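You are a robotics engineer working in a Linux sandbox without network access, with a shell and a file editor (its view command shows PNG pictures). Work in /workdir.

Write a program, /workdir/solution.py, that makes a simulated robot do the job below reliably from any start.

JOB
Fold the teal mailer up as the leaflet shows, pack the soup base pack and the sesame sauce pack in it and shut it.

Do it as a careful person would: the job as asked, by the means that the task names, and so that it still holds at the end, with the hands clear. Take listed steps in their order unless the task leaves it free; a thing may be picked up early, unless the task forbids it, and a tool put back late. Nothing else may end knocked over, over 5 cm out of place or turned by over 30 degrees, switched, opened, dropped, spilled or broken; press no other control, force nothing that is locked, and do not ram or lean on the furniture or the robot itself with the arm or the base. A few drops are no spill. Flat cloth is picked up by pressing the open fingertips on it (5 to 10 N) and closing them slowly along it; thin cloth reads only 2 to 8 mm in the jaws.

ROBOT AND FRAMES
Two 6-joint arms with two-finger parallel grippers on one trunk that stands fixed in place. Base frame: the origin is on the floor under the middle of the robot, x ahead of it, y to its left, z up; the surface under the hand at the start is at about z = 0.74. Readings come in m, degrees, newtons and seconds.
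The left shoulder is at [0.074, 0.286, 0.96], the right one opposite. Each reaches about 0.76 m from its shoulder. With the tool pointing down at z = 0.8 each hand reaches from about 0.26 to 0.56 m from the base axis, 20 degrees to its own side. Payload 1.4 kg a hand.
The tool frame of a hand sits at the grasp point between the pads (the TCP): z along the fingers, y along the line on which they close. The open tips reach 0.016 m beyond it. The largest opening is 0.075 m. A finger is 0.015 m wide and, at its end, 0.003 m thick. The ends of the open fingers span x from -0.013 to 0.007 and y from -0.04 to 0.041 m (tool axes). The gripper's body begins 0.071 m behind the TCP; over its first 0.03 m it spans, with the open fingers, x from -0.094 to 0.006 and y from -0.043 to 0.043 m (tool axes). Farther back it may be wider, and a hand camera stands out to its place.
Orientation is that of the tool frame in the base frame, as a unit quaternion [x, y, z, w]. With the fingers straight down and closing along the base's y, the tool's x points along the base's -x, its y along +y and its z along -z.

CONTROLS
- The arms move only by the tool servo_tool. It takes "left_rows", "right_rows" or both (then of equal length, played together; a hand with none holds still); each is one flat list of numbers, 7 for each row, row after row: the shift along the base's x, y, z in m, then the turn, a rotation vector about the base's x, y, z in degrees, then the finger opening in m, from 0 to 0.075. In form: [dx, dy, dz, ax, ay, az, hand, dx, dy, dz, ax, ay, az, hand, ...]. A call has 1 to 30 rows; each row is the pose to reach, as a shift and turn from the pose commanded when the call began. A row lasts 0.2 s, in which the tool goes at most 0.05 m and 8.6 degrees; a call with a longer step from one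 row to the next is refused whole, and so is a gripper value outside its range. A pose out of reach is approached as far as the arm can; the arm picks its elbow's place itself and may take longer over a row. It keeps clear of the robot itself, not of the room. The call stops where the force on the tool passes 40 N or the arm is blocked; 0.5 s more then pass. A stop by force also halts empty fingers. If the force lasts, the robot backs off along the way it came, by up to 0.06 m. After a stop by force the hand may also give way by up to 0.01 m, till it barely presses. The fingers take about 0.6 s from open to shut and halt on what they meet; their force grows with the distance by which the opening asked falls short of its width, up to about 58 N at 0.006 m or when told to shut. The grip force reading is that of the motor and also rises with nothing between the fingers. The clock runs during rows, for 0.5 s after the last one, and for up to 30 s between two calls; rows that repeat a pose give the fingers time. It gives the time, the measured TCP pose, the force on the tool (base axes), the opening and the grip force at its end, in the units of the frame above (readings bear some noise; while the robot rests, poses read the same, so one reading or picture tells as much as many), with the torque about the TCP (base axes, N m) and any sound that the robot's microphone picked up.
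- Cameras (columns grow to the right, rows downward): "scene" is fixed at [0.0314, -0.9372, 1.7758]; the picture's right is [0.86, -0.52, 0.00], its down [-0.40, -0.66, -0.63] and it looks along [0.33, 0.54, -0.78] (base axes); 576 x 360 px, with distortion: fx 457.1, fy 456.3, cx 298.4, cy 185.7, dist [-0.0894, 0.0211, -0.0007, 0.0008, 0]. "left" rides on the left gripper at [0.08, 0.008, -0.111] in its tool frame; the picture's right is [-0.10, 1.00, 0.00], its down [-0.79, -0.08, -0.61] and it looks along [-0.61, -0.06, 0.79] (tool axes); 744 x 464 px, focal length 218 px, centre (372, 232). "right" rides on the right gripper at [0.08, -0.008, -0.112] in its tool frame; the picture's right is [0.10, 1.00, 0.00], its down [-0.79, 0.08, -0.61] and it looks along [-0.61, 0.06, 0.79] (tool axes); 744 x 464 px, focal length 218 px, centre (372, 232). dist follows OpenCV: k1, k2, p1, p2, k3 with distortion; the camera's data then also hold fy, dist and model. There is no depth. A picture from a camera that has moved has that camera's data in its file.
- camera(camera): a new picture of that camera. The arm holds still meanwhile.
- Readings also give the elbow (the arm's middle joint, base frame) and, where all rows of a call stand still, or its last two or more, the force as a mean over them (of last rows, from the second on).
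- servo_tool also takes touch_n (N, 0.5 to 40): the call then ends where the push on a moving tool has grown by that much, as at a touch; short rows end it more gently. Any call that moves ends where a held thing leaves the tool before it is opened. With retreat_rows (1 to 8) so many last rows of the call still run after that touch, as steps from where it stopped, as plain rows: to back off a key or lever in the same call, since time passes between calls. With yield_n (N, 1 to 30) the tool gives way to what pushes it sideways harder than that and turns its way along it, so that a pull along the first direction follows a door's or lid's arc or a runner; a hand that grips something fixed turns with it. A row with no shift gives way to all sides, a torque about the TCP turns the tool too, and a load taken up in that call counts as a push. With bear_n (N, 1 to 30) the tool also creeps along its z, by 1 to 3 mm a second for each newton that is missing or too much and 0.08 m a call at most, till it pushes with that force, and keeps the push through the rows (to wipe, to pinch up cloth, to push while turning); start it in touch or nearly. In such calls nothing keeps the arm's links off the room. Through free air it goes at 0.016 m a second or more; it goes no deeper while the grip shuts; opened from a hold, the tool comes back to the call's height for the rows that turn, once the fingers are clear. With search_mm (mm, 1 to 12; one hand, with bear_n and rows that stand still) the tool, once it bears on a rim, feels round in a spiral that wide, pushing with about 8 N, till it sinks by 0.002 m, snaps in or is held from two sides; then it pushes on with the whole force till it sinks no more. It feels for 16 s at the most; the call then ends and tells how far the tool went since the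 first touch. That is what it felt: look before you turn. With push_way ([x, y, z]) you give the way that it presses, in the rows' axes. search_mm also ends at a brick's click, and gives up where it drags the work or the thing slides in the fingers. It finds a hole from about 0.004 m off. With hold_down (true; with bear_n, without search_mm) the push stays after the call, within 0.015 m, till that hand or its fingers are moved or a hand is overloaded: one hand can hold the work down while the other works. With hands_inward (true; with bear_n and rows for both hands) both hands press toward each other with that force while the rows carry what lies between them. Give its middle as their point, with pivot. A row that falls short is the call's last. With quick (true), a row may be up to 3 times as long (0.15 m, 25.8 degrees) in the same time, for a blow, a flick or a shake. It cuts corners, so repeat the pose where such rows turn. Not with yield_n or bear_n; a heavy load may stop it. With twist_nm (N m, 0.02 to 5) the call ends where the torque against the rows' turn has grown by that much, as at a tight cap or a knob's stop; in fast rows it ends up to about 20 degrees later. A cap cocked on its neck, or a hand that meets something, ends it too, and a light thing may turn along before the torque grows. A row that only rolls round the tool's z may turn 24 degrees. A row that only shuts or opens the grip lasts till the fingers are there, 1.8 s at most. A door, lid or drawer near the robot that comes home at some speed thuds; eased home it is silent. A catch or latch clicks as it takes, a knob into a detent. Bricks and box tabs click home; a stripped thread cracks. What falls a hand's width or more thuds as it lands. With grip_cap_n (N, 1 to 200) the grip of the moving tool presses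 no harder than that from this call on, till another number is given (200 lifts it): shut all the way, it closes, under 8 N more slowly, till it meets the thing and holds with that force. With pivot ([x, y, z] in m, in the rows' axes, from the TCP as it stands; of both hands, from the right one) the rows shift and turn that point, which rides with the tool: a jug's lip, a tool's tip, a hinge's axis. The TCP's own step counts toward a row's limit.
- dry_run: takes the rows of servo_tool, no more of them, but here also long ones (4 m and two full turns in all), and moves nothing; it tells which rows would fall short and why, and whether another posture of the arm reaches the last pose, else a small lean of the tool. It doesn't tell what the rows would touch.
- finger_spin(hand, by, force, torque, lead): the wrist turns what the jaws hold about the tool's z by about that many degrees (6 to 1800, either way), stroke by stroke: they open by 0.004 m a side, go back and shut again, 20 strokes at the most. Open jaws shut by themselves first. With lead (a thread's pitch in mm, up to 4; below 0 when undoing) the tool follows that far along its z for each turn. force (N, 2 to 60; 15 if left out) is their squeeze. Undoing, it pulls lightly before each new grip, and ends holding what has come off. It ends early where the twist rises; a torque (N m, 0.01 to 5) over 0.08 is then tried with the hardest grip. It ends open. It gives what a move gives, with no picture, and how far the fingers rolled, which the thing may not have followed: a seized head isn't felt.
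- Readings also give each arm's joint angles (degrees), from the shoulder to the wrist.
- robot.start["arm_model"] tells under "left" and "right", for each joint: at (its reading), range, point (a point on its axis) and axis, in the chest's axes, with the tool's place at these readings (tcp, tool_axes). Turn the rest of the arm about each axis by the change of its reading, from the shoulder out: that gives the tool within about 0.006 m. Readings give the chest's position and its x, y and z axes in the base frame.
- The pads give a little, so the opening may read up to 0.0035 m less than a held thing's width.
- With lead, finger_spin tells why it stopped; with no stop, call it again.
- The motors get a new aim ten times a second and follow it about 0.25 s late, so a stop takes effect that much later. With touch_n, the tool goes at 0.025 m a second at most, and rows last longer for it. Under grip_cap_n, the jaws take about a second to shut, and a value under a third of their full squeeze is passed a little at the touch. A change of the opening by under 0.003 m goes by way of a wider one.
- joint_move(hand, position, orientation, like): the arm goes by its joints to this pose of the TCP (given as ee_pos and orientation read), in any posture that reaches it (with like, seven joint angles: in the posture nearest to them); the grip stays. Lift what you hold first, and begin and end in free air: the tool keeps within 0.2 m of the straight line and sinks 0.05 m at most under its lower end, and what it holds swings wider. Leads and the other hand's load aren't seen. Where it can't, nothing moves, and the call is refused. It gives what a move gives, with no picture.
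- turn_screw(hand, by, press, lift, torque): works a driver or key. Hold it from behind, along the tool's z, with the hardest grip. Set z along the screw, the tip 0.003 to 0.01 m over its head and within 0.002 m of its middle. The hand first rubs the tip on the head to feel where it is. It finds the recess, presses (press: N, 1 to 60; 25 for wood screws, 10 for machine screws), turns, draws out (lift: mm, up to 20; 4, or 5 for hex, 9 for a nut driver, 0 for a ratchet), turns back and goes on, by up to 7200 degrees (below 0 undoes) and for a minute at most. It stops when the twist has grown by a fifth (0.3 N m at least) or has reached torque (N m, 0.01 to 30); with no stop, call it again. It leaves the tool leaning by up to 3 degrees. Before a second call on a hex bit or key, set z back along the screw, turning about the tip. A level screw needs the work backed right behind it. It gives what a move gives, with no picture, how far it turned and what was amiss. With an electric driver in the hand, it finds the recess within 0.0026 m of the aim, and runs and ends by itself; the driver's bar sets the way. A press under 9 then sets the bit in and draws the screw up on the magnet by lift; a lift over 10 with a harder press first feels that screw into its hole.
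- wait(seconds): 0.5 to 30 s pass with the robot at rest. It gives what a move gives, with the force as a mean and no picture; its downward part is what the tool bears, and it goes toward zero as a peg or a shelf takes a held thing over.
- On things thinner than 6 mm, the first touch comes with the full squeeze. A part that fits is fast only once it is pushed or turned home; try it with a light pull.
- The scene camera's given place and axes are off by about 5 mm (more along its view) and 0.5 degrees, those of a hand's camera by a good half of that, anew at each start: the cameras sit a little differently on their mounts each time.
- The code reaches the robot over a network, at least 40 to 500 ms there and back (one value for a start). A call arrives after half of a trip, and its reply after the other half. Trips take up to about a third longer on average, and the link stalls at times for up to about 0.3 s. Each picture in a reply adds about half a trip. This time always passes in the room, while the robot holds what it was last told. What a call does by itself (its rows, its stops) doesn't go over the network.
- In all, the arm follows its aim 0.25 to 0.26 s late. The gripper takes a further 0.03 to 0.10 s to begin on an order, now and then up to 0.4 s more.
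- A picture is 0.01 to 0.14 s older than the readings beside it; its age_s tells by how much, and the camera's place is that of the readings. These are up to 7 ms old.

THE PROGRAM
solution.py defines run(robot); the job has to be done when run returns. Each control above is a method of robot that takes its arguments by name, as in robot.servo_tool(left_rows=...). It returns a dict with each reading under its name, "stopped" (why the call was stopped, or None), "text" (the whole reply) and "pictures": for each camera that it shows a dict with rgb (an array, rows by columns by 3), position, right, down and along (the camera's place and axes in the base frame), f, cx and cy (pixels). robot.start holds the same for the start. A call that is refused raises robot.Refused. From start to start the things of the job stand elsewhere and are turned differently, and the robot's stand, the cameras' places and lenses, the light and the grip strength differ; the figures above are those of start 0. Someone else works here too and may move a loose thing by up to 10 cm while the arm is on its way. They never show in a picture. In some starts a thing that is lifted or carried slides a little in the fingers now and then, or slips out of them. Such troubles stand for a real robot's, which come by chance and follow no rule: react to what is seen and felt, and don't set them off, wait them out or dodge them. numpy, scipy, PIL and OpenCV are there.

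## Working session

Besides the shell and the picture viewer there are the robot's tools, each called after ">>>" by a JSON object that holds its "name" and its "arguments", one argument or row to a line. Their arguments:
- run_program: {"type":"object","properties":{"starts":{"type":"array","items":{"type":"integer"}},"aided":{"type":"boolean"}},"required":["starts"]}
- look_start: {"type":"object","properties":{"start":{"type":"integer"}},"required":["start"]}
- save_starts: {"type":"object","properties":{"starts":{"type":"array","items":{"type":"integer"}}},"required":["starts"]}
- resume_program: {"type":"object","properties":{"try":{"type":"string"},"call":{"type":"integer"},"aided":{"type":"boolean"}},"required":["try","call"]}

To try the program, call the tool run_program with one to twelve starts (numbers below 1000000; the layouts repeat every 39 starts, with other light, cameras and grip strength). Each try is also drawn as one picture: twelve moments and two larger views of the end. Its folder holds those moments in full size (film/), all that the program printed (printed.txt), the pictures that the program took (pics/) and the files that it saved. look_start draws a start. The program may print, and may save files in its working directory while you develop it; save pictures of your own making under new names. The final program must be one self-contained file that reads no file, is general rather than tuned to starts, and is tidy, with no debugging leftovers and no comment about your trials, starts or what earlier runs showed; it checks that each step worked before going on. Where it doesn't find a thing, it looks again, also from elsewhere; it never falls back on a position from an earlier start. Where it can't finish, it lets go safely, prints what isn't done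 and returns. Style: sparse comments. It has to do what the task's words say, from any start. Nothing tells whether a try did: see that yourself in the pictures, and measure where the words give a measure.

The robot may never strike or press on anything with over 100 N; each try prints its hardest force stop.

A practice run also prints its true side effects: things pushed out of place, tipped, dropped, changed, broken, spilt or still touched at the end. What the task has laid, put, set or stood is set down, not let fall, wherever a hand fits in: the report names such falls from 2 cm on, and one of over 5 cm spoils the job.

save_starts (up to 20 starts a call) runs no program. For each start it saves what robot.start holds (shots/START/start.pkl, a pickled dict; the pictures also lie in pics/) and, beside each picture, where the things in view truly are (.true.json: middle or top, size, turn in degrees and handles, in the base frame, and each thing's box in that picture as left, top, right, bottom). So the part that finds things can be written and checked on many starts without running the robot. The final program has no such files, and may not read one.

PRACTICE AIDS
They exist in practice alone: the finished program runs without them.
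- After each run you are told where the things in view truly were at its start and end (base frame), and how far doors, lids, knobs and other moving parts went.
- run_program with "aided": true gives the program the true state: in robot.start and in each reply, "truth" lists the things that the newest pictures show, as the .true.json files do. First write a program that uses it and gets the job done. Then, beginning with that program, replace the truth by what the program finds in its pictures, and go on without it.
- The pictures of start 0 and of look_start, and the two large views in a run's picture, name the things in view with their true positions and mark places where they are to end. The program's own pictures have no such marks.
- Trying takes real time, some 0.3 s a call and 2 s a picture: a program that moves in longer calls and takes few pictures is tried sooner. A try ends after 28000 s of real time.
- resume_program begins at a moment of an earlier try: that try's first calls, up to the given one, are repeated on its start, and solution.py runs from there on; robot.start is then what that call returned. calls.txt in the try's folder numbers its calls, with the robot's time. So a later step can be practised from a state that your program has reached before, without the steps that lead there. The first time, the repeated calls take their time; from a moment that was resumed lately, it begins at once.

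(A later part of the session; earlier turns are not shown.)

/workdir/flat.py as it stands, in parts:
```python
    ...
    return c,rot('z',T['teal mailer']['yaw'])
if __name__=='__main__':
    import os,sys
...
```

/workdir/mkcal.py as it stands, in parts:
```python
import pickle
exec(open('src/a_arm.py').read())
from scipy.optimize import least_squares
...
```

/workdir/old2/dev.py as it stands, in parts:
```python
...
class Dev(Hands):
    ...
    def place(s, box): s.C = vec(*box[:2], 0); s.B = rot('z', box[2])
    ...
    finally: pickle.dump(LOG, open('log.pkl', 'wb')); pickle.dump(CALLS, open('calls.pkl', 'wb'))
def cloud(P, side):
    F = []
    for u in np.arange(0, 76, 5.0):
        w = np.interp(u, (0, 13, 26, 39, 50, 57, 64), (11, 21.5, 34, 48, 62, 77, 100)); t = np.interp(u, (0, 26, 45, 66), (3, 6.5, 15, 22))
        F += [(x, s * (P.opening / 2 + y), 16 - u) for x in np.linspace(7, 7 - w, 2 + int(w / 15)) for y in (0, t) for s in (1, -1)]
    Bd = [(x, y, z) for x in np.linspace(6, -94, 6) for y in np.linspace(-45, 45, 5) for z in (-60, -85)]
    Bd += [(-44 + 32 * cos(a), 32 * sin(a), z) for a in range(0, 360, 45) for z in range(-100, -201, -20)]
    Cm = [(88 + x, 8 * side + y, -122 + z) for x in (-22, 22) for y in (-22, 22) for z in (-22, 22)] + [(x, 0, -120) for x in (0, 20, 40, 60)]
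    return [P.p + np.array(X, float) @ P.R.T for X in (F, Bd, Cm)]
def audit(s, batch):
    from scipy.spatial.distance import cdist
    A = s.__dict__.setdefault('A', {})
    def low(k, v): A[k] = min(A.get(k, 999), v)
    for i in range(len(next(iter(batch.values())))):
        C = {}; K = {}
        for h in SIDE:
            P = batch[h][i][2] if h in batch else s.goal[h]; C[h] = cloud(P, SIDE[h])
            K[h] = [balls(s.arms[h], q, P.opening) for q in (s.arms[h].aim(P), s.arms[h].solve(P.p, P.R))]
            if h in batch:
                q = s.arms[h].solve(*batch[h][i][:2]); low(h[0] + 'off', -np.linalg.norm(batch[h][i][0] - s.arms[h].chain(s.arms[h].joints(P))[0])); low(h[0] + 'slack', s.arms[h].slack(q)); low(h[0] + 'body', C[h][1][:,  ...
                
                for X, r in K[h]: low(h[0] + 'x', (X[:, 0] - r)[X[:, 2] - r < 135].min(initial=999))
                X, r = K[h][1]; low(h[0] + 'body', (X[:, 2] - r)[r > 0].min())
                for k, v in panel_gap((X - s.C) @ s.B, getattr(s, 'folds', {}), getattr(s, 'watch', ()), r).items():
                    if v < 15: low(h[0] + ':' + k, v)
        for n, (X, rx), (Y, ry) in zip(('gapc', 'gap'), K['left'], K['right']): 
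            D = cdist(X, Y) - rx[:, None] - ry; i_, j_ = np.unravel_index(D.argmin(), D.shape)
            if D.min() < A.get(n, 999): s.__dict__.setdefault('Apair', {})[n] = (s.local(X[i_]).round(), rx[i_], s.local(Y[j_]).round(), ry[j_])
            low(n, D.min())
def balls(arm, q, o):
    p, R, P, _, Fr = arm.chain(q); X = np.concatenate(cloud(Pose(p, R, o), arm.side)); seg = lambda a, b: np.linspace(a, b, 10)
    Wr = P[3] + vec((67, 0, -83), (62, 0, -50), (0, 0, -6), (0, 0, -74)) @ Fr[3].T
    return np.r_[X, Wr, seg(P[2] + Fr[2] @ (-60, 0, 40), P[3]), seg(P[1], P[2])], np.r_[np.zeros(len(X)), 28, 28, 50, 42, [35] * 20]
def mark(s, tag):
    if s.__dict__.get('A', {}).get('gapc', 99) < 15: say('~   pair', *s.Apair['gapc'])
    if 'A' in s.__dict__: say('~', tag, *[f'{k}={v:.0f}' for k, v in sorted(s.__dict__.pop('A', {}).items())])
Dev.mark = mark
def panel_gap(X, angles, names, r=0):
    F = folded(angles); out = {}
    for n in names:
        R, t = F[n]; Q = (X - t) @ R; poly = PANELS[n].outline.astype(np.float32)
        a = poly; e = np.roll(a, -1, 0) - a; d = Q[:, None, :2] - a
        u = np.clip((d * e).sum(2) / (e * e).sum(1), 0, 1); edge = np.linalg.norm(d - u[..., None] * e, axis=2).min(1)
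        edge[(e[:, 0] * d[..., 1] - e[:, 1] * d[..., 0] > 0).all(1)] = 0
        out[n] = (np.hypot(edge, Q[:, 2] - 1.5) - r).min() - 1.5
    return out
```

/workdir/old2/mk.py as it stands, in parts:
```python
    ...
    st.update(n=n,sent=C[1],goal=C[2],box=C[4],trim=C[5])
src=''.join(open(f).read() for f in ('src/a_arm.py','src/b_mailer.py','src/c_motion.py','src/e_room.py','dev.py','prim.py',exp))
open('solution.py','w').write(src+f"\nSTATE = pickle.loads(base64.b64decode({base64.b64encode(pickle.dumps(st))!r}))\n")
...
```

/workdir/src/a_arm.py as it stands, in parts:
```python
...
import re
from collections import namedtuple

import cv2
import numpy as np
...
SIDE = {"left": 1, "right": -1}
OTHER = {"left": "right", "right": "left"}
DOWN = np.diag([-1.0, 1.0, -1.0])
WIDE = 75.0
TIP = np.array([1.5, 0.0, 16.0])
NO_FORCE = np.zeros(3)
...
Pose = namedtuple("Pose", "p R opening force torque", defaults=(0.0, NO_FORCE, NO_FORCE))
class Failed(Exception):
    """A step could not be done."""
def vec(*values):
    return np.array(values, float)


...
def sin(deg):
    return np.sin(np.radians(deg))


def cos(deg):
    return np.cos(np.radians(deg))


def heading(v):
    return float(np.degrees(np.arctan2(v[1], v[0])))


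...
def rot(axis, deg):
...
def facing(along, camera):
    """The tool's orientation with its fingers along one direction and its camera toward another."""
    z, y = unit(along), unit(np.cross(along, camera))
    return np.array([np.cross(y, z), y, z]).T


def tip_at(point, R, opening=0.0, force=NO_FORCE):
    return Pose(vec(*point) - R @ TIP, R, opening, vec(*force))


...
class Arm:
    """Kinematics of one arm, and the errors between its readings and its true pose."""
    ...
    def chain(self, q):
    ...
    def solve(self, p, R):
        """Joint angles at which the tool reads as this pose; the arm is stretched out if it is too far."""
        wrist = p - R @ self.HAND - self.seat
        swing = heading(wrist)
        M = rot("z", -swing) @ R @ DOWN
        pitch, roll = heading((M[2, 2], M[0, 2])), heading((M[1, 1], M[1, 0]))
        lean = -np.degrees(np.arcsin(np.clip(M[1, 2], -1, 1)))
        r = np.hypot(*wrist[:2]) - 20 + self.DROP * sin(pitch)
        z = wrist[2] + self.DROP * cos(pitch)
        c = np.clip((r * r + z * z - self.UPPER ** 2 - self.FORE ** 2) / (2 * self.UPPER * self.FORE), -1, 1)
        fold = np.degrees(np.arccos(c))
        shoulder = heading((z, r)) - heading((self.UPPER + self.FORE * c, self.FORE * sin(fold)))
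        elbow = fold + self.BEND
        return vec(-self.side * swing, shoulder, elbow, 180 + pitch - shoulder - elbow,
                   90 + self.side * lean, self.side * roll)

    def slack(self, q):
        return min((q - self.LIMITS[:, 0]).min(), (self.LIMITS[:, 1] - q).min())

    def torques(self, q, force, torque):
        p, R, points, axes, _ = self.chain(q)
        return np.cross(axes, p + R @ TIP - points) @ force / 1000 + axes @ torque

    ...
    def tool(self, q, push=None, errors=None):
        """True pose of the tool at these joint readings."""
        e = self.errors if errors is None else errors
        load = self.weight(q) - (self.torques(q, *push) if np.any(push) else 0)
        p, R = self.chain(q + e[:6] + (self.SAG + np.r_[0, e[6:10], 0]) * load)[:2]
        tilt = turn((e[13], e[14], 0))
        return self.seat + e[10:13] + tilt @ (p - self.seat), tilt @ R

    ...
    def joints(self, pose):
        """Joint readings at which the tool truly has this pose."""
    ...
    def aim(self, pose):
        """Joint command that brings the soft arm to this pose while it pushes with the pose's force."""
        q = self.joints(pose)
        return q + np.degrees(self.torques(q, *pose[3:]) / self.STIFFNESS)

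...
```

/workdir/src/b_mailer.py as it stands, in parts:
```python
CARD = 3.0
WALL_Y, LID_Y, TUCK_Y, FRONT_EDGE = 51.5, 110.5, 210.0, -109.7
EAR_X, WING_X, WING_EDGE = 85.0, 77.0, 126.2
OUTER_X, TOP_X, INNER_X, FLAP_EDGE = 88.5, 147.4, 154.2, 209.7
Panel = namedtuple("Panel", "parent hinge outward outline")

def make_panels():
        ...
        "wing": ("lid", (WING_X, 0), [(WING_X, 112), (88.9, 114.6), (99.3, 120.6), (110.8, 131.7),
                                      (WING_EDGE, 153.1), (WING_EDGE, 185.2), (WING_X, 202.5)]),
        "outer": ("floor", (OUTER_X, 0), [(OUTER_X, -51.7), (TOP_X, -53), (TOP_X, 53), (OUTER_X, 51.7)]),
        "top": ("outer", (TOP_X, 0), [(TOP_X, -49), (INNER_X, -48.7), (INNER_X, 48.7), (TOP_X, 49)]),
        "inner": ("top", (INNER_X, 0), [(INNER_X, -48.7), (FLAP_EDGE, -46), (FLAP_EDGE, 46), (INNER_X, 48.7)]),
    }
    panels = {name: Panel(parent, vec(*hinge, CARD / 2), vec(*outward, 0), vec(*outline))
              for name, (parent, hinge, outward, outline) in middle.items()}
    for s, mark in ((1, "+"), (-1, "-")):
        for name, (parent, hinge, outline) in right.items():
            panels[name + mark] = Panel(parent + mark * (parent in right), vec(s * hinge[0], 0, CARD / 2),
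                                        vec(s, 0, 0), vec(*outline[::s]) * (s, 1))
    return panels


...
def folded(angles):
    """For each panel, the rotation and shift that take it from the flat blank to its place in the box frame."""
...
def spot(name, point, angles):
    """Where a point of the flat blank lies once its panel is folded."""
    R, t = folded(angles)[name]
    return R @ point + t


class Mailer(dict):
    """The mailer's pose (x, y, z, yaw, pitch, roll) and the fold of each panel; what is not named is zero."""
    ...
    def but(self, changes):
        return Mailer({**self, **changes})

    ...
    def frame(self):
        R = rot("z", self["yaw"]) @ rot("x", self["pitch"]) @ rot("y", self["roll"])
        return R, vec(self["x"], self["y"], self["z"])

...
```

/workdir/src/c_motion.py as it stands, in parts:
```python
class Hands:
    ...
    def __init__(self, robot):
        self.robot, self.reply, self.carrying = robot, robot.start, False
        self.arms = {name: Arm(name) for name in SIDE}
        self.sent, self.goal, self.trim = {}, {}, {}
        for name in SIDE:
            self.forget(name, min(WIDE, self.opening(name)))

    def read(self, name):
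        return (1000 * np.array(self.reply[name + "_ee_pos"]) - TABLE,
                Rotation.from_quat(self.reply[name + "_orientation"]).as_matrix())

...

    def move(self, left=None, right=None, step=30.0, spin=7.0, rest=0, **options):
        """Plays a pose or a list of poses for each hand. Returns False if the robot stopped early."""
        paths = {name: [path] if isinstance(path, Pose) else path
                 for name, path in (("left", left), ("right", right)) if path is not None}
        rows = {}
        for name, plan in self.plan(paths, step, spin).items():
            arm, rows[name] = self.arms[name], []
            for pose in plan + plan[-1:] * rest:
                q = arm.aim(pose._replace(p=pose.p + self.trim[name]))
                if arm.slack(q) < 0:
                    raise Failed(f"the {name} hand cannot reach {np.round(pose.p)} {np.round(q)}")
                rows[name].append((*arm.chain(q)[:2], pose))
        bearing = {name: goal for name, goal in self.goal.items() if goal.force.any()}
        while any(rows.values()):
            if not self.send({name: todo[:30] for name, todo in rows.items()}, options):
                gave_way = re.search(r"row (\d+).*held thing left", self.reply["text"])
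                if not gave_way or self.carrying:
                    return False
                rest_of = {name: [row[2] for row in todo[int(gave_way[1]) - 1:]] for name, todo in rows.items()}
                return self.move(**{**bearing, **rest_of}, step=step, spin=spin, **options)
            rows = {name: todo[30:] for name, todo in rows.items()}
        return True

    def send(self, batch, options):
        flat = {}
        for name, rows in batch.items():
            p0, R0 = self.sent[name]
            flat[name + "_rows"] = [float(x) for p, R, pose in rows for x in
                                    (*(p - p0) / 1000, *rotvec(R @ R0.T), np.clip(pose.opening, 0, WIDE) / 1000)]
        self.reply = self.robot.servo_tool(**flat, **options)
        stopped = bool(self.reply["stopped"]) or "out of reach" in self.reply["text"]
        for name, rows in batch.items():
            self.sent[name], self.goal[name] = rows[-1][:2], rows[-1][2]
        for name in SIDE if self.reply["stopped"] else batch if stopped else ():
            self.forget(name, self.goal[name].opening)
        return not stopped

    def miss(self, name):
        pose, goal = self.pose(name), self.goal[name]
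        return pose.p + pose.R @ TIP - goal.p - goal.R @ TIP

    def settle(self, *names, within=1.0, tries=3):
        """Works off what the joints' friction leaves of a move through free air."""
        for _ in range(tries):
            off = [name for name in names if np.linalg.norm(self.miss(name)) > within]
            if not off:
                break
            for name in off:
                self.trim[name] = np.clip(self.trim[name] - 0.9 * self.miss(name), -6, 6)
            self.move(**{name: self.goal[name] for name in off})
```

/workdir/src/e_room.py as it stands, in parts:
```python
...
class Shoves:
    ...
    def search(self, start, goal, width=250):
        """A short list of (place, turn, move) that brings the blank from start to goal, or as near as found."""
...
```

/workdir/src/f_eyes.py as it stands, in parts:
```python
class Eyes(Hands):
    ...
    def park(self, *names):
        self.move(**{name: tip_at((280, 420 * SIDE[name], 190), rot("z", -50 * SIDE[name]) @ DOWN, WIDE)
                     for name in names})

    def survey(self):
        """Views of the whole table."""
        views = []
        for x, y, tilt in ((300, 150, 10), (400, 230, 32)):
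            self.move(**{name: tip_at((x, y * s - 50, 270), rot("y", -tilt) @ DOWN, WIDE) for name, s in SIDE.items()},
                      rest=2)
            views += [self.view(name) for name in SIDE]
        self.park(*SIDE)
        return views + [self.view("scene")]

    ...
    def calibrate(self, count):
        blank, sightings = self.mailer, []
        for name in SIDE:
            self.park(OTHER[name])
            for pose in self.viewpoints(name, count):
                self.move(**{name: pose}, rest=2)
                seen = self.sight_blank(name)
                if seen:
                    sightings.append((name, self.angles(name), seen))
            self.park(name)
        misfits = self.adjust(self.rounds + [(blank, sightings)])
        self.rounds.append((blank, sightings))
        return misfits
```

View /workdir/v/a.png

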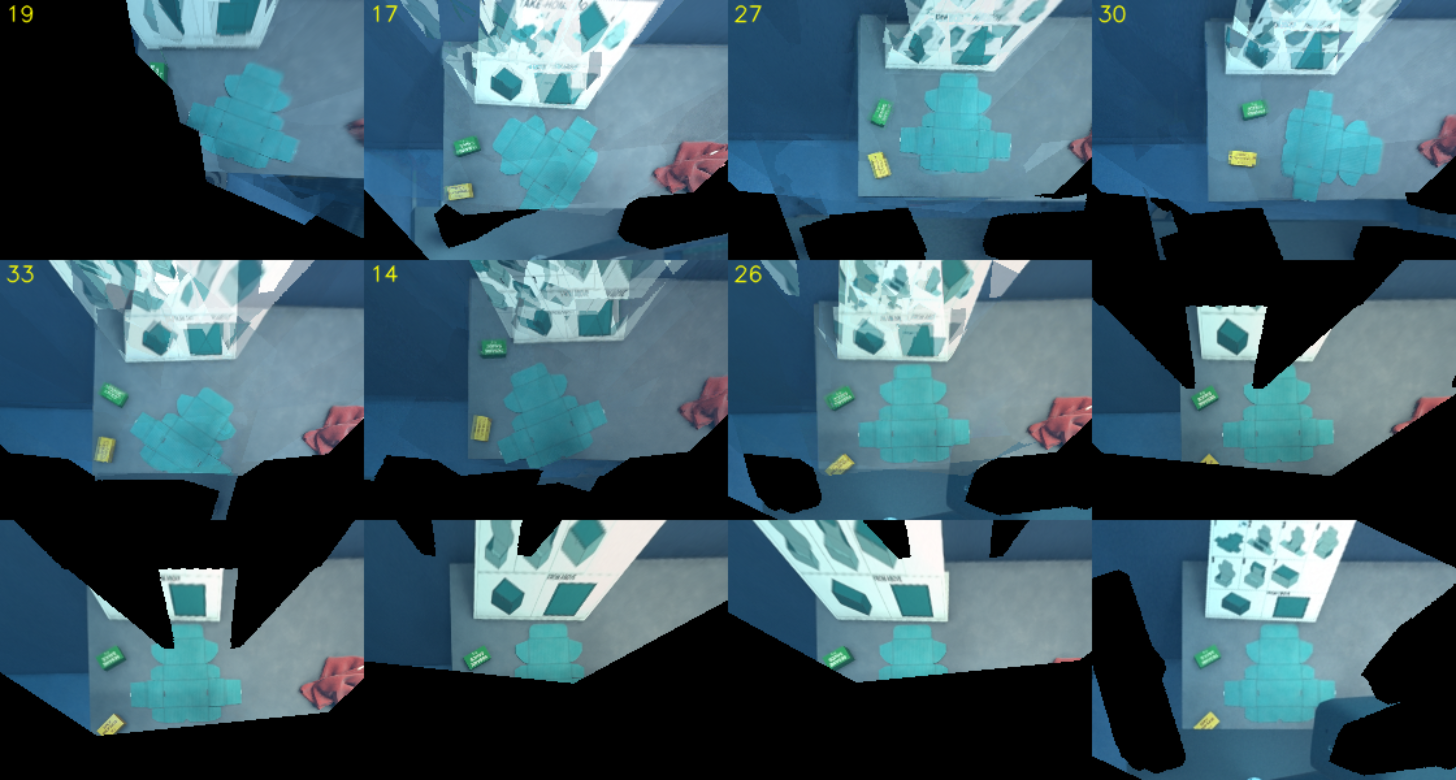

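```bash
cd /workdir && tail -2 runs/070_start19/log.txt | cut -c1-200; python3 - <<'E'
s=open('src/a_arm.py').read()
s=s.replace('''"""Joint angles at which the tool reads as this pose; the arm is stretched out if it is too far."""''','''"""Joint angles at which the tool reads as this pose; if it is too far, the elbow passes its limit."""''')
s=s.replace('''        c = np.clip((r * r + z * z - self.UPPER ** 2 - self.FORE ** 2) / (2 * self.UPPER * self.FORE), -1, 1)
        fold = np.degrees(np.arccos(c))
        shoulder = heading((z, r)) - heading((self.UPPER + self.FORE * c, self.FORE * sin(fold)))
''','''        c = (r * r + z * z - self.UPPER ** 2 - self.FORE ** 2) / (2 * self.UPPER * self.FORE)
        fold = np.degrees(np.arccos(np.clip(c, -1, 0.99))) - 100 * max(c - 0.99, 0)
        shoulder = heading((z, r)) - heading((self.UPPER + self.FORE * cos(fold), self.FORE * sin(fold)))
''')
s=s.replace('''    def torques(self''','''    def limited(self, q):
        inside = np.clip(q, *self.LIMITS.T)
        inside[1] -= (inside[2] - q[2]) / 2
        return inside

    def torques(self''')
open('src/a_arm.py','w').write(s)
s=open('src/c_motion.py').read()
a=s.index('    def move(self'); b=s.index('    def send(self')
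s=s[:a]+'''    def move(self, paths, step=30.0, spin=7.0, rest=0, **options):
        """Plays a list of poses for each hand that is named."""
        rows = {}
        for name, plan in self.plan(paths, step, spin).items():
            arm = self.arms[name]
            if not self.reaches(name, paths[name], -4):
                raise Failed(f"the {name} hand cannot reach that far")
            rows[name] = [(*arm.chain(arm.limited(arm.aim(pose._replace(p=pose.p + self.trim[name]))))[:2], pose)
                          for pose in plan + plan[-1:] * rest]
        bearing = {name: [goal] for name, goal in self.goal.items() if goal.force.any()}
        while any(rows.values()):
            if not self.send({name: todo[:30] for name, todo in rows.items()}, options):
                let_go = re.search(r"row (\\d+).*held thing left", self.reply["text"])
                if not let_go or self.carrying:
                    raise Failed(self.reply["stopped"] or "a pose was out of reach")
                rest_of = {name: [row[2] for row in todo[int(let_go[1]) - 1:]] for name, todo in rows.items()}
                return self.move({**bearing, **rest_of}, step, spin, **options)
            rows = {name: todo[30:] for name, todo in rows.items()}

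    def go(self, name, *poses, **options):
        self.move({name: list(poses)}, **options)

    def grip(self, name, opening, rest=3, **options):
        self.go(name, self.goal[name]._replace(opening=opening), rest=rest, **options)

    def wait(self, seconds):
        self.reply = self.robot.wait(seconds=seconds)

    def reaches(self, name, poses, margin):
        arm = self.arms[name]
        return all(arm.slack(arm.aim(pose)) > margin for pose in poses)

'''+s[b:]
a=s.index('    def settle(self')
s=s[:a]+'''    def settle(self, name):
        """Works off what the joints' friction leaves of a move through free air."""
        for _ in range(3):
            if np.linalg.norm(self.miss(name)) < 1:
                break
            self.trim[name] = np.clip(self.trim[name] - 0.9 * self.miss(name), -6, 6)
            self.go(name, self.goal[name])

    def eased(self, name, pose):
        """The pose with no more force than the soft arm gives within its lead over the tool."""
        arm = self.arms[name]
        lead = np.linalg.norm(arm.chain(arm.aim(pose))[0] - arm.chain(arm.joints(pose))[0])
        return pose._replace(force=pose.force * min(1, 88 / lead))

    def rise(self, name, height):
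        pose = Pose(*self.goal[name][:3])
        self.go(name, pose, pose._replace(p=pose.p + (0, 0, height)))
'''
open('src/c_motion.py','w').write(s)
s=open('src/f_eyes.py').read()
s=s.replace('''        self.move(**{name: tip_at((280, 420 * SIDE[name], 190), rot("z", -50 * SIDE[name]) @ DOWN, WIDE)
                     for name in names})''','''        self.move({name: [tip_at((290, 390 * SIDE[name], 190), rot("z", -50 * SIDE[name]) @ DOWN, WIDE)]
                   for name in names})''')
s=s.replace('''        for x, y, tilt in ((300, 150, 10), (400, 230, 32)):
            self.move(**{name: tip_at((x, y * s - 50, 270), rot("y", -tilt) @ DOWN, WIDE) for name, s in SIDE.items()},
                      rest=2)''','''        for x, y, tilt in ((290, 230, -10), (330, 150, 20)):
            self.move({name: [tip_at((x, y * s - 60, 250), rot("y", -tilt) @ DOWN, WIDE)] for name, s in SIDE.items()},
                      rest=2)''')
s=s.replace("self.move(**{name: pose}, rest=2)","self.go(name, pose, rest=2)")
open('src/f_eyes.py','w').write(s)
E
cat > src/h_folds.py <<'E'


def edgewise(s, tilt, pitch=0.0):
    """Box frame: the jaws close along y, and the hand leans out toward its camera on side s."""
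    return rot("x", pitch) @ rot("y", s * tilt) @ facing((0, 0, -1), (s, 0, 0))


def across(s, tilt, pitch=0.0):
    """Box frame: the jaws close along x, the camera is in front, and the hand leans out to side s."""
    return rot("x", pitch) @ rot("y", s * tilt) @ facing((0, 0, -1), (0, -1, 0))


def on_front(x, fold, height, outside=0.0, tipped=0.0):
    """A point of the front wall, with the floor tipped up about its back crease."""
    return vec(x, WALL_Y, CARD / 2) + rot("x", -tipped) @ (rot("x", -fold) @ (0, -height, -outside) - (0, 2 * WALL_Y, 0))


class Folder(Eyes):
    """The folds. Side s is +1 for the box's right side and the right hand, -1 for the left ones."""

    def at(self, tip, R, opening=0.0, finger=0, force=NO_FORCE, torque=NO_FORCE):
        """A pose given in the box frame, by the middle of the fingertips or the tip of one finger (+1 or -1)."""
        B, origin = self.mailer.frame()
        offset = TIP + (0, finger * (opening / 2 + 1.5), 0)
        return Pose(origin + B @ (tip - R @ offset), B @ R, opening, B @ force, B @ torque)

    def front_pad_at(self, point, R, opening, force=NO_FORCE, depth=0.0):
        finger = -np.sign(R[1, 1])
        return self.at(point + R @ (0, 1.5 * finger, depth), R, opening, finger, force)

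    def pin(self, hand, x, y, R, force, opening=0.0):
        self.go(hand, self.at((x, y, 30), R, opening))
        self.go(hand, self.at((x, y, 8), R, opening),
                self.eased(hand, self.at((x, y, 5), R, opening, force=(0, 0, -force))), step=12)

    def pinch(self, hand):
        self.grip(hand, 0, rest=4)
        if not 0.8 < self.opening(hand) < 7:
            raise Failed("the card is not between the fingers")

    def on_wall(self, s, x, tilt, fold, height=28.0, opening=0.0, down=0.0):
        return self.at(on_front(s * x, fold, height), edgewise(s, tilt, 90 - fold), opening, force=(0, 0, -down))

    def take_front(self, s, x, tilt):
        """Pinches the front wall. Returns the hand's pose as a function of the wall's fold."""
        hand, pose, fold = HAND[s], partial(self.on_wall, s, x, tilt), np.clip(self.mailer["front"] + 2, 60, 85)
        self.go(hand, pose(80, 130, 40), pose(fold, 80, 40))
        self.go(hand, pose(fold, 28, 28), step=12)
        self.settle(hand)
        self.pinch(hand)
        return pose

    def leave_front(self, s, pose, fold):
        self.go(HAND[s], pose(fold), pose(fold, opening=28), rest=2)
        self.go(HAND[s], pose(fold, 105, 28))

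    def slide_to(self, place, yaw):
        self.mailer = self.mailer.but(dict(x=place.real, y=place.imag, yaw=yaw))

    def recentre(self, place, yaw):
        s = 1 if self.mailer["y"] < 0 else -1
        pose = self.take_front(s, 20, 10)
        self.slide_to(place, yaw)
        self.go(HAND[s], pose(83), step=15, spin=4)
        self.leave_front(s, pose, 83)

    def raise_front(self):
        """With the back wall pinned, pries the front edge up, pinches it and lays the floor down under it."""
        x, wall, holding = -45, -FRONT_EDGE - WALL_Y, edgewise(1, 15, -14)

        def pry(tipped, push=6.0, lift=1.6, reach=wall, above=0.0, down=0.0):
            R = rot("z", np.interp(tipped, (9, 12), (5, -4))) @ edgewise(
                -1, np.interp(tipped, (3, 9, 25, 44), (-6, 22, 22, 10)), 5 + 0.3 * tipped)
            force = rot("x", -tipped) @ (0, push, min(tipped / 8, lift) - down)
            return self.front_pad_at(on_front(x, 0, reach, 0.5, tipped) + (0, 0, above) + 5 * R[:, 0], R, 66, force)

        def under(tipped, reach=wall, force=NO_FORCE):
            R = edgewise(-1, 0, np.interp(tipped, (12, 30), (22, 30)))
            return self.front_pad_at(on_front(x, 0, reach, 1.5, tipped), R, 60, rot("x", -tipped) @ force, 28)

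        def held(tipped, slope, down=0.0):
            return self.front_pad_at(on_front(x, slope - tipped, wall, 0, tipped), edgewise(-1, 0, 90 - slope), 0,
                                     rot("x", -tipped) @ (0, 0, -down), 28)

        self.move({"left": [pry(0, 0, reach=72, above=50)], "right": [self.at((x + 10, 98, 80), holding)]})
        self.pin("right", x + 10, 98, holding, 18)
        if self.mailer["back"] < 12:
            self.go("left", pry(0, 0, reach=70, above=40), pry(0, 0, reach=63, above=6), step=15)
            self.settle("left")
            self.go("left", pry(0, 0, reach=62, down=1.5), pry(0, 2, down=2), pry(0, down=2.5), step=3, rest=1)
            self.go("left", *map(pry, (3, 5, 7, 9, 12, 16, 20, 26, 32, 38, 44)))
            self.go("left", pry(32), pry(24, 4, 0.8), pry(18, 3, 0.3), pry(16, 0, 0), pry(16, 0, 0, 72), step=20)
        self.go("left", under(13, 72), under(13, 60), under(13, force=(0, 3, 0)), step=15)
        self.go("left", *(under(tipped, force=(0, np.interp(tipped, (17, 55), (2.5, 0.3)), 1.3))
                          for tipped in (18, 24, 32, 40, 50, 60)), step=12)
        self.go("left", held(60, 60, -1.3))
        self.pinch("left")
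        self.rise("right", 30)
        self.go("right", self.at((40, 130, 60), holding), self.at((200, 150, 110), holding))
        self.park("right")
        self.go("left", held(48, 66), held(34, 74, 2), held(17, 84, 3), held(0, 95, 3), held(0, 110, 3), step=10)
        self.wait(20)
        self.go("left", held(0, 80), held(0, 65))
        self.grip("left", 40)
        self.go("left", self.on_wall(-1, -x, 0, 65, 85, 40))
        self.mailer = self.mailer.but(dict(front=63, back=25))

    def crease_front(self, place, yaw):
        """Bends the front wall far over so that it stays up, and turns the blank by it."""
        self.park("left")
        pose = self.take_front(1, 20, 0)
        self.go("right", *(pose(fold, down=2.5) for fold in (80, 100, 120, 142)), step=10, spin=5)
        self.wait(25)
        self.go("right", pose(120, down=1.5), pose(100, down=0.5), pose(85))
        self.slide_to(place, yaw)
        self.go("right", pose(85), step=15, spin=4)
        self.leave_front(1, pose, 85)
        self.mailer = self.mailer.but(dict(front=80))

    def behind_lid(self, s, fold, x=50.0, off=7.0, push=0.0):
        R = facing((-s, np.interp(fold, (60, 130), (0.3, -0.1)), -0.35), rot("x", np.clip(fold, 75, 110))[:, 2])
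        return self.at(spot("back", (s * x, 232, -off), {"back": fold}), R, force=push * rot("x", fold)[:, 2])

    def raise_back(self, s=-1):
        """With one side flap pinned, swings the back wall and the lid far over with a finger."""
        hand, holder, holding = HAND[s], HAND[-s], edgewise(-s, 30)
        pose, start = partial(self.behind_lid, s), self.mailer["back"]
        self.go(holder, self.at((-s * 190, 0, 80), holding, 60))
        self.pin(holder, -s * 190, 0, holding, 18, 60)
        self.go(hand, pose(70, 200), pose(start, 150, 25), pose(start, off=25))
        self.go(hand, *(pose(fold, push=1.1) for fold in np.linspace(start + 6, 148, 12)), step=20)
        self.wait(25)
        self.go(hand, *(pose(fold, push=(fold - 80) / 55) for fold in (130, 115, 100, 85)),
                pose(80, off=20), pose(80, 170, 20))
        self.rise(holder, 60)
        self.mailer = self.mailer.but(dict(back=77))

    def fold_ears(self, s):
        """Starts each ear of one side with a fingertip, then squeezes both far in between the jaws."""
        hand, holder, holding, R, hinge_y = HAND[s], HAND[-s], edgewise(-s, 20), edgewise(s, 42), 54.5

        def rear(fold, push=1.8, z=13.0, out=0.0):
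            tip = s * (EAR_X + 35 * cos(fold) + 3 * sin(fold) + out), hinge_y + 9 * cos(fold) - 35 * sin(fold), z
            return self.at(tip, across(s, 56), force=(-s * push * sin(fold), -push * cos(fold), 0))

        def near(fold, push=1.8, z=17.0, out=0.0):
            tip = s * (EAR_X + 46.6 * cos(fold) - 8 + out), 46.6 * sin(fold) - hinge_y - 3, z
            return self.at(tip, R, np.interp(fold, (0, 65), (46, 20)), -np.sign(R[1, 1]),
                           (-s * push * sin(fold), push * cos(fold), 0))

        def both(fold, push=0.0):
            opening = min(WIDE, 2 * (hinge_y - 32 * sin(fold)) - 3 + 6 * cos(fold))
            return self.at((s * (EAR_X + 32 * cos(fold) + 5), 0, 17), R, opening, force=(-s * push, 0, 0))

        self.move({holder: [self.at((-s * 90, -8, 110), holding, 36)], hand: [rear(-25, 0, 100, 75)]})
        self.go(holder, self.at((-s * 45, -10, 70), holding, 36))
        self.pin(holder, -s * 45, -10, holding, 18, 36)
        self.go(hand, rear(-25, 0, 70, 45), rear(-25, 0, out=35), rear(-25, 0), step=15)
        self.go(hand, rear(0, 0), *map(rear, (15, 30, 45, 60, 75)), step=8)
        self.go(hand, rear(55, 1), rear(40, 0), rear(40, 0, 20, 50), near(-15, 0, 37, 50), near(-15, 0, out=30),
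                near(-15, 0), step=15)
        self.go(hand, near(0, 0), *map(near, (15, 30, 45, 60, 66)), step=8)
        self.go(hand, near(50, 1), near(30, 0), near(20, 0), near(20, 0, out=30), self.at((s * 150, 0, 17), R, WIDE),
                step=15)
        self.go(hand, both(20), both(40, 2), both(60, 3), both(80, 3.5), both(100, 3.5), both(120, 3), both(135, 3),
                both(144, 3), step=6)
        self.wait(10)
        self.go(hand, both(120, 1.5), both(90), self.at((s * 150, 0, 17), R, 45), self.at((s * 150, 0, 90), R, 45),
                step=15)
        self.rise(holder, 100)
        self.mailer = self.mailer.but({"front ear" + MARK[s]: 85, "back ear" + MARK[s]: 85})

    def roll_side(self, s):
        """Lifts the side flap to upright, rolls it over the ears and presses its tab home."""
        hand, holder, y = HAND[s], HAND[-s], -31

        def held(fold, height=28.0, opening=0.0, tipped=0.0, down=0.0):
            if self.mailer["outer" + MARK[-s]] > 80:
                tip, R = vec(-s * 85, -26, height), across(-s, 0, 20)
            else:
                tip, R = on_front(-35 * s, fold, height), edgewise(-s, 28, 90 - fold)
            tipping, pivot = rot("y", -s * tipped), vec(-s * OUTER_X, 0, 0)
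            return self.at(pivot + tipping @ (tip - pivot), tipping @ R, opening, force=(0, 0, -down))

        def prop(fold, x=55.0, off=7.0):
            return self.at(spot("back", (-s * x, 232, -off), {"back": fold}), facing((s, 0.3, -0.35), (0, -1, 0)))

        def finger(x, z, tilt, opening=0.0, force=(0, 0), pitch=12.0):
            R = across(s, tilt, pitch)
            return self.at((s * x, y, z), R, opening, -s * np.sign(R[0, 1]), (s * force[0], 0, force[1]))

        def lead(wall, rolled, push):
            R, t = folded({"outer+": wall, "top+": rolled / 2, "inner+": rolled / 2})["inner+"]
            (x, _, z), force = R @ (np.interp(wall, (30, 90), (190, 197)), 0, -2) + t, push * R[:, 2]
            return finger(x, z, np.interp(rolled, (20, 90, 130, 160), (45, 15, 5, 1)),
                          np.interp(rolled, (12, 60, 90, 115, 130, 145, 160), (0, 72, 68, 56, 46, 36, 25)),
                          (min(force[0], 0), force[2] if rolled < 90 else np.interp(rolled, (90, 130), (-3, -4.5))),
                          np.interp(wall, (30, 90), (12, 20)))

        self.move({holder: [held(80, 130, 40), held(80, 80, 40)], hand: [finger(245, 60, 45)]})
        self.go(holder, held(80, 28, 30), step=12)
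        self.settle(holder)
        self.grip(holder, 0, rest=4)
        self.move({holder: [held(88, tipped=7, down=1)], hand: [finger(235, 8, 45)]}, step=15)
        self.go(hand, finger(192, 8, 45), step=15)
        self.move({holder: [held(90), held(90, down=12)], hand: [lead(20, 8, 1.2)]}, step=10)
        self.go(hand, *(lead(wall, 12, 1.5) for wall in range(30, 91, 10)), step=12)
        self.go(hand, *(lead(90, rolled, 3.2) for rolled in (25, 40, 55, 70, 80)), step=6)
        self.go(holder, held(93), held(93, opening=30), rest=2)
        self.go(holder, held(93, 110, 30), prop(115, 160), prop(100, 200), prop(55, 160, 15), prop(55, off=15))
        self.go(holder, prop(70), prop(80), prop(90), step=15)
        self.go(hand, *(lead(90, rolled, 3) for rolled in (90, 100, 115, 130, 145, 160)), step=6)
        home = self.seat_tab(s, y)
        self.grip(hand, 36 if home else 70, grip_cap_n=200)
        self.rise(hand, 75)
        self.move({holder: [prop(75), prop(75, 170), prop(100, 220), prop(125, 170)],
                   hand: [self.at((s * 170, y, 130), across(s, 20, 20), WIDE)]})
        if not home:
            raise Failed("the tab did not click")
        self.mailer = self.mailer.but({name + MARK[s]: fold for name, fold in ROLLED.items()})
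        self.locked.add(s)

    def seat_tab(self, s, y):
        hand = HAND[s]

        def clamp(tilt, down=0.0, twist=0.0):
            return self.at((s * 85, y, 18), across(s, tilt, 20), force=(0, 0, -down), torque=(0, -s * twist, 0))

        self.heard = ""
        self.go(hand, clamp(1, 2), rest=4, step=3)
        for tilt in (5, 0, 6):
            if self.opening(hand) > 11:
                self.go(hand, clamp(tilt), rest=2, spin=2)
        if not 7 < self.opening(hand) < 11:
            return False
        self.go(hand, clamp(0, 8), grip_cap_n=20)
        for tilt, twist in ((-3, 0.6), (-6, 0.9), (-9, 1.0), (-12, 1.2), (-15, 1.3), (-18, 1.4)):
            if "click" not in self.heard:
                self.go(hand, clamp(tilt, 10, twist), spin=2)
        self.go(hand, clamp(0))
        return "click" in self.heard

    def hold_box(self, s):
        pose = self.take_front(s, 35, 28)
        self.go(HAND[s], pose(84), pose(84, down=12))
        return pose

    def bend_tuck(self, s=1):
        """Takes the tuck flap loosely between the jaws, from the side, and rolls it over."""
        hand, holding = HAND[s], self.hold_box(-s)

        def fork(fold, opening, out=0.0, twist=0.0, lead=0.0):
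            dip, tip = np.interp(fold, (10, 50), (27, 12)), (s * (50 + out), 245 + out / 4, 1.5)
            R = facing((-s * cos(dip), out / 700, -sin(dip)), rot("x", fold + lead)[:, 2])
            return self.at(spot("tuck", tip, dict(back=88, lid=2, tuck=fold)), R, opening, 0, (0, 8 * twist, 0),
                           (twist, 0, 0))

        self.go(hand, fork(45, 40, 110), fork(0, 40, 70))
        self.go(hand, fork(0, 40), step=15)
        self.settle(hand)
        self.grip(hand, 3, rest=4)
        self.go(hand, *(fork(fold, np.interp(fold, (0, 60), (3, 7)), 0, 0.2, min(10, fold / 6))
                        for fold in range(15, 121, 15)), spin=5)
        self.wait(6)
        self.go(hand, fork(100, 11, twist=0.1), fork(72, 16), fork(72, 24), rest=2)
        self.go(hand, fork(72, 24, 70), fork(72, 24, 130))
        self.leave_front(-s, holding, 84)
        self.mailer = self.mailer.but(dict(tuck=73))

    def bend_wing(self, s):
        """Turns the wing forward in a pinch, then squeezes it toward the lid."""
        hand, holding = HAND[s], self.hold_box(-s)
        sideways = rot("z", s * 4) @ facing((-s * cos(20), 0, -sin(20)), (0, 0, 1))

        def turned(fold, opening=0.0, out=0.0, twist=0.0):
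            R = rot("z", -s * fold) @ edgewise(s, 60)
            tip = spot("wing+", (103, 166, 1.5), {"back": 88, "wing+": fold}) * (s, 1, 1)
            return self.at(tip - out * R[:, 2], R, opening, torque=(0, 0, -s * twist))

        def squeezed(fold, push=0.0, out=0.0):
            x, y, z = spot("wing+", (112, 165, -np.interp(fold, (0, 90), (5, 1))), {"back": 90, "wing+": fold})
            return self.at((s * (x + out), y, z), sideways, 52 - y + 0.3 * max(0, 115 - fold),
                           -np.sign(sideways[1, 1]), (-s * push * sin(fold), 0, 0))

        self.go(hand, turned(0, 40, 90))
        self.go(hand, turned(0, 40), step=15)
        self.pinch(hand)
        self.go(hand, *(turned(fold, twist=0.13) for fold in (20, 40, 60, 76)), spin=5)
        self.wait(5)
        self.go(hand, turned(60, twist=0.06), turned(40), turned(40, 24), rest=2)
        self.go(hand, turned(40, 24, 60), turned(10, 24, 100), self.at((s * 180, 20, 150), across(s, 60), 40),
                squeezed(20, out=50))
        self.go(hand, squeezed(20), step=15)
        self.go(hand, *(squeezed(fold, np.interp(fold, (38, 80), (0, 3.7)))
                        for fold in (35, 50, 65, 80, 90, 105, 120, 135, 155)), step=6)
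        self.wait(10)
        self.go(hand, squeezed(130, 1.5), squeezed(100), self.at((s * 85, 26, 118), sideways, 70), step=8, rest=2)
        self.go(hand, self.at((s * 150, 26, 118), sideways, 70))
        self.leave_front(-s, holding, 84)
        self.mailer = self.mailer.but({"wing" + MARK[s]: 91})

    def shut_lid(self, s=1):
        """Forks the corner of lid and tuck flap, which bends the flap in, swings both down and presses them home."""
        hand = HAND[s]

        def fork(fold, inset, opening, pitch, moment=0.0, inward=0.0, above=0.0):
            (lid, t), R = folded(dict(back=91, lid=fold))["lid"], edgewise(s, 22, pitch)
            return self.at(lid @ (s * 3, TUCK_Y - inset, -2) + t + (0, 0, above), R, opening, np.sign(R[1, 1]),
                           1000 * moment / (TUCK_Y - LID_Y - inset) * lid[:, 2] - inward * lid[:, 1])

        def swing(fold):
            return fork(fold, np.interp(fold, (0, 30), (13, 19)), 30,
                        fold - np.interp(fold, (0, 30, 60, 76), (9, 20, 22, 27)),
                        np.interp(fold, (0, 14, 60), (0, 0.19, 0.17)), np.interp(fold, (25, 55), (3.3, 1.3)))

        self.go(hand, self.at((s * 120, 20, 220), edgewise(s, 25), 40), fork(-6, 14, 40, 3, above=60))
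        self.go(hand, fork(-6, 14, 40, -3, above=32), step=15)
        self.settle(hand)
        self.go(hand, fork(-6, 13, 40, -9, inward=3.3), step=5)
        self.go(hand, *map(swing, (0, 7, 14, 22, 30, 38, 46, 52, 58)), step=8)
        self.go(hand, *map(swing, (64, 70, 76)), step=4)
        self.go(hand, fork(77, 19, 33, 35, 0.17), fork(80, 19, 33, 10, 0.17), fork(82, 19, 33, -3, 0.17), spin=4)
        self.go(hand, *(self.eased(hand, fork(91, 19, 33, -3, moment)) for moment in (0.25, 0.6, 1.0)), step=5)
        self.wait(10)
        self.go(hand, fork(90, 19, 33, -3), fork(85, 19, 33, -3, above=90), step=10)
        self.mailer = self.mailer.but(dict(back=90, lid=90, tuck=89))
E
python3 - <<'E'
s=open('/workdir/src/a_arm.py').read()
s=s.replace('OTHER = {','HAND = {1: "right", -1: "left"}\nOTHER = {').replace("from collections import namedtuple\n","from collections import namedtuple\nfrom functools import partial\n")
open('/workdir/src/a_arm.py','w').write(s)
s=open('/workdir/src/b_mailer.py').read()
s=s.replace('Panel = namedtuple','MARK = {1: "+", -1: "-"}\nROLLED = {"outer": 90, "top": 82, "inner": 98, "front ear": 91, "back ear": 91}\nPanel = namedtuple').replace('in ((1, "+"), (-1, "-")):','in MARK.items():')
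open('/workdir/src/b_mailer.py','w').write(s)
s=open('/workdir/src/c_motion.py').read()
s=s.replace("self.robot, self.reply, self.carrying = robot, robot.start, False","self.robot, self.reply, self.carrying, self.heard = robot, robot.start, False, \"\"")
s=s.replace('''        stopped = bool(''','''        self.heard += "".join(re.findall("heard.*", self.reply["text"]))
        stopped = bool(''')
open('/workdir/src/c_motion.py','w').write(s)
E
cat > scan.py <<'E'
from src0 import *
src=open('old2/dev.py').read(); exec(src[src.index('def cloud'):src.index('def audit')]+src[src.index('def balls'):src.index('def mark')]+src[src.index('def panel_gap'):])
from scipy.spatial.distance import cdist
class Dry(Folder):
    def __init__(s,m):
        s.arms={h:Arm(h) for h in SIDE}; s.mailer=m; s.locked=set(); s.heard='click'; s.goal={}; s.low={}; s.K={}; s.track=[]; s.park(*SIDE); s.low={}
    def move(s,paths,**k):
        def low(k,v):
            if v<s.low.get(k,(999,))[0]:
                f=sys._getframe(2)
                while f.f_code.co_name in ('go','move','grip'): f=f.f_back
                s.low[k]=(v,f.f_lineno,i,q.round())
        for i in range(max(map(len,paths.values()))):
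            for h,p in paths.items():
                P=s.goal[h]=p[min(i,len(p)-1)]; a=s.arms[h]; q=a.aim(P); low('slack',a.slack(q))
                X,r=s.K[h]=balls(a,q,P.opening); low('x',(X[:,0]-r)[X[:,2]-r<135].min(initial=999))
                X,r=balls(a,a.solve(P.p,P.R),P.opening); low('x',(X[:,0]-r)[X[:,2]-r<135].min(initial=999)); low('far',-(X[:,0]+r-0.2*X[:,2]).max()); s.track.append((h,P,X,r))
            if len(s.K)==2: (X,r),(Y,t)=s.K.values(); low('gap',(cdist(X,Y)-r[:,None]-t).min())
    def settle(s,h): pass
    def wait(s,t): pass
    def opening(s,h): return 8 if sys._getframe(1).f_code.co_name=='seat_tab' else 2
def both(f):
    def g(b): f(b,1); b.mailer['outer+']=90; f(b,-1)
    return g
def side(b,s):
    try: b.park(*SIDE); b.roll_side(s)
    except Failed: pass
STEPS=dict(front=lambda b:(b.mailer.update(back=0),b.raise_front()),crease=lambda b:b.crease_front(complex(b.mailer['x'],b.mailer['y']),-95),backL=lambda b:b.raise_back(-1),backR=lambda b:b.raise_back(1),ears=both(lambda b,s:(b.park(*SIDE),b.fold_ears(s))),side=both(side),tuck=lambda b:b.bend_tuck(),wing=both(lambda b,s:(b.park(*SIDE),b.bend_wing(s))),shut=lambda b:b.shut_lid())
def dry(n,x,y,yaw):
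    b=Dry(Mailer(x=x,y=y,yaw=yaw,back=25,front=63 if n=='crease' else 80)); STEPS[n](b); return b
if __name__=='__main__':
  for n,yaws in (('front',(-145,-135,-120)),('crease',(-145,-135,-120)),('backL',(-105,-95,-85)),('backR',(-105,-95,-85)))+tuple((n,(-102,-95,-88)) for n in ('ears','side','tuck','wing','shut')):
    if len(sys.argv)>1 and n not in sys.argv: continue
    b=dry(n,370,-40,yaws[1]); print(n,yaws,{k:(round(v[0]),v[1]) for k,v in b.low.items()},b.low['slack'][2:])
    for x in (310,340,370,400,430): print(x,' | '.join(' '.join(f"{(l:=dry(n,x,y,yaw).low)['slack'][0]:3.0f}{'x' if l['x'][0]<178 else ' '}{'g' if l['gap'][0]<15 else ' '}" for y in (10,-20,-50,-80)) for yaw in yaws))
E
time python3 scan.py
```

```text
Refused: row 1 steps farther than a row can; nothing moved

front (-145, -135, -120) {'slack': (6, 101), 'x': (220, 93), 'far': (-546, 33), 'gap': (42, 94)} (4, array([ 48.,  66.,  51.,  82.,  88., -88.]))
310  -2x    3x    7x    8x  |  12x   17x   15x    9x  |  20x   20x   17x   11x 
340  -5    -1     4     2   |   8    13    10     2   |  20x   17x   12x    5x 
370  -8    -3     1   -10   |   5    10     4   -10   |  12    12     5    -8  
400 -10    -6    -9   -18   |   3     4    -9   -18   | -15    -5    -8   -17  
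430 -12    -9   -17   -34   |  -8    -9   -18   -35   | -36   -26 g -18 g -34 g
crease (-145, -135, -120) {'slack': (19, 47), 'far': (-531, 112), 'gap': (101, 47), 'x': (191, 48)} (0, array([ 54.,  39.,  73.,  69., 100.,   9.]))
310   2x   11x   18x   20x  |  13x   20x   20x   20x  |  16x   17x   17x   17x 
340  -1x   10x   17x   20x  |  12x   18x   20x   20x  |   5x    8x    9x   10x 
370  -8     7    16    20   |  10    16    20    18   | -12    -5    -1     1  
400 -14     2    13    18   |   5     9    10     9   | -26   -21   -18   -16  
430 -25    -6     8    14   | -17    -9    -8    -6   | -49x  -39   -31   -28  
backL (-105, -95, -85) {'slack': (17, 130), 'x': (193, 131), 'far': (-676, 130), 'gap': (202, 131)} (0, array([-4., 48., 79., 37., 19., 26.]))
310   5x   15x   15x   17x  |  17x   17x   17x   19x  |  12x   14x   17x   17x 
340 -22   -16   -13   -12   |  17x   17x   17x   19x  |  17x   18x   20x   18x 
370 -47   -41   -37   -36   |  13    17    17    19   |  17x   18x   20x   18x 
400 -73x  -67x  -63x  -62x  | -17   -11    -8   -10   |  17    19    21    18  
430 -101x  -95x  -91x  -89x  | -41   -35   -32   -33   |  17    19    19    15  
backR (-105, -95, -85) {'slack': (16, 130), 'x': (163, 131), 'far': (-643, 130), 'gap': (205, 131)} (0, array([-18.,  42.,  90.,  45.,  18.,  12.]))
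310   6x    3x    1x    2x  |  13x   12x   14x   17x  |  16x   17x   15x    2x 
340  12x    9x    8x    9x  |  17x   17x   17x   17x  |  16x   17x   12x   -1x 
370  18x   16x   15x   16x  |  18x   17x   16x   17x  |  17     9    -5   -17  
400  20x   19x   17x   17x  |  18    17    16    17   | -13   -19   -28   -39  
430  19    20    18    17   |  18    17     5    -8   | -37   -43   -52x  -63x 
ears (-102, -95, -88) {'slack': (20, 21), 'far': (-592, 158), 'gap': (32, 165), 'x': (259, 160)} (0, array([-12.,  -1., 113.,  68.,  90., -62.]))
310   9x    8x    8x   10x  |  16    16    17    18   |  20    20    20    11  
340   8    14    15    17   |  20    20    20    20   |  20    20    19    12  
370  -5     3    10    16   |  17    20    20    20   |  20    20    14     7  
400 -19   -15   -12   -10   |   9    16    20    17   |  20    15     7    -1  
430 -43   -39   -36   -34   |  -7    -2     7    11   |  13     5    -7   -15  
side (-102, -95, -88) {'slack': (16, 210), 'far': (-606, 210), 'gap': (25, 209), 'x': (157, 239)} (2, array([-21.,  21., 118.,  39.,  18.,  -5.]))
310  -2x    6x   14x   14x  |  11x   16x   16x   11x  |  16x   14x    9x    3x 
340   3x    9x   16x   16x  |  16x   16x   16x   14x  |  16x   16x   15x    4x 
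370   9x   14x   16x   16x  |  16x   16x   16x   16x  |  16x   16x   16x    4x 
400 -17x   -9x   -4x   -1x  |  16    16    16    16   |  16    16    16     4  
430 -41   -33   -28   -25   |  -0    14    16    16   |  16    16     8    -9  
tuck (-102, -95, -88) {'slack': (9, 259), 'x': (239, 245), 'far': (-459, 262), 'gap': (82, 265)} (0, array([  4.,  23., 118.,  21.,  28., 109.]))
310 -21   -12    -2    10   | -10    -0    10     6   |   3    10     7    -2  
340 -19   -11    -1    10   |  -8     1    10     8   |   5    10     7    -3  
370 -17   -10    -1    10   |  -6     3    10    10   |   7    10     8    -4  
400 -16    -9    -0     9   |  -4     4    10    10   |   9    10     7    -5  
430 -15    -8    -0     9   |  -3     5    10    10   |   9    10     7    -7  
wing (-102, -95, -88) {'slack': (7, 294), 'far': (-545, 291), 'gap': (68, 288), 'x': (200, 288)} (8, array([ 17.,  48., 105.,   7.,  21., 111.]))
310 -24x  -14x   -0x    3x  | -11x    1x   -3x  -12x  |   4x   -8x  -18x  -24x 
340 -22x  -12x    0x    8x  |  -8x    3x    0x   -9x  |   7x   -5x  -15x  -22x 
370 -20   -11     1    12   |  -6     5     4    -5   |   9    -3   -12   -19  
400 -26   -17    -7     4   |  -4     7     7    -2   |  10    -0    -9   -16  
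430 -38   -30   -22   -14   |  -7     3    10     1   |  12     1    -9   -20  
shut (-102, -95, -88) {'slack': (23, 316), 'far': (-456, 319), 'gap': (251, 325), 'x': (208, 321)} (0, array([ 18.,  10.,  93.,  65.,  67., -65.]))
310  32x   30x   28x   22x  |  29x   27x   22x   15x  |  25x   23x   17x   10x 
340  30    29    27    23   |  26    26    24    17   |  22x   22x   19x   12x 
370  26    27    26    24   |  21    22    22    20   |  15    18    18    15  
400  19    21    22    23   |  13    16    18    18   |   5    10    12    13  
430   8    13    16    17   |  -5     5    10    11   | -13    -4     2     6  
real	2m3.926s
user	1m45.938s
sys	0m18.130s
```

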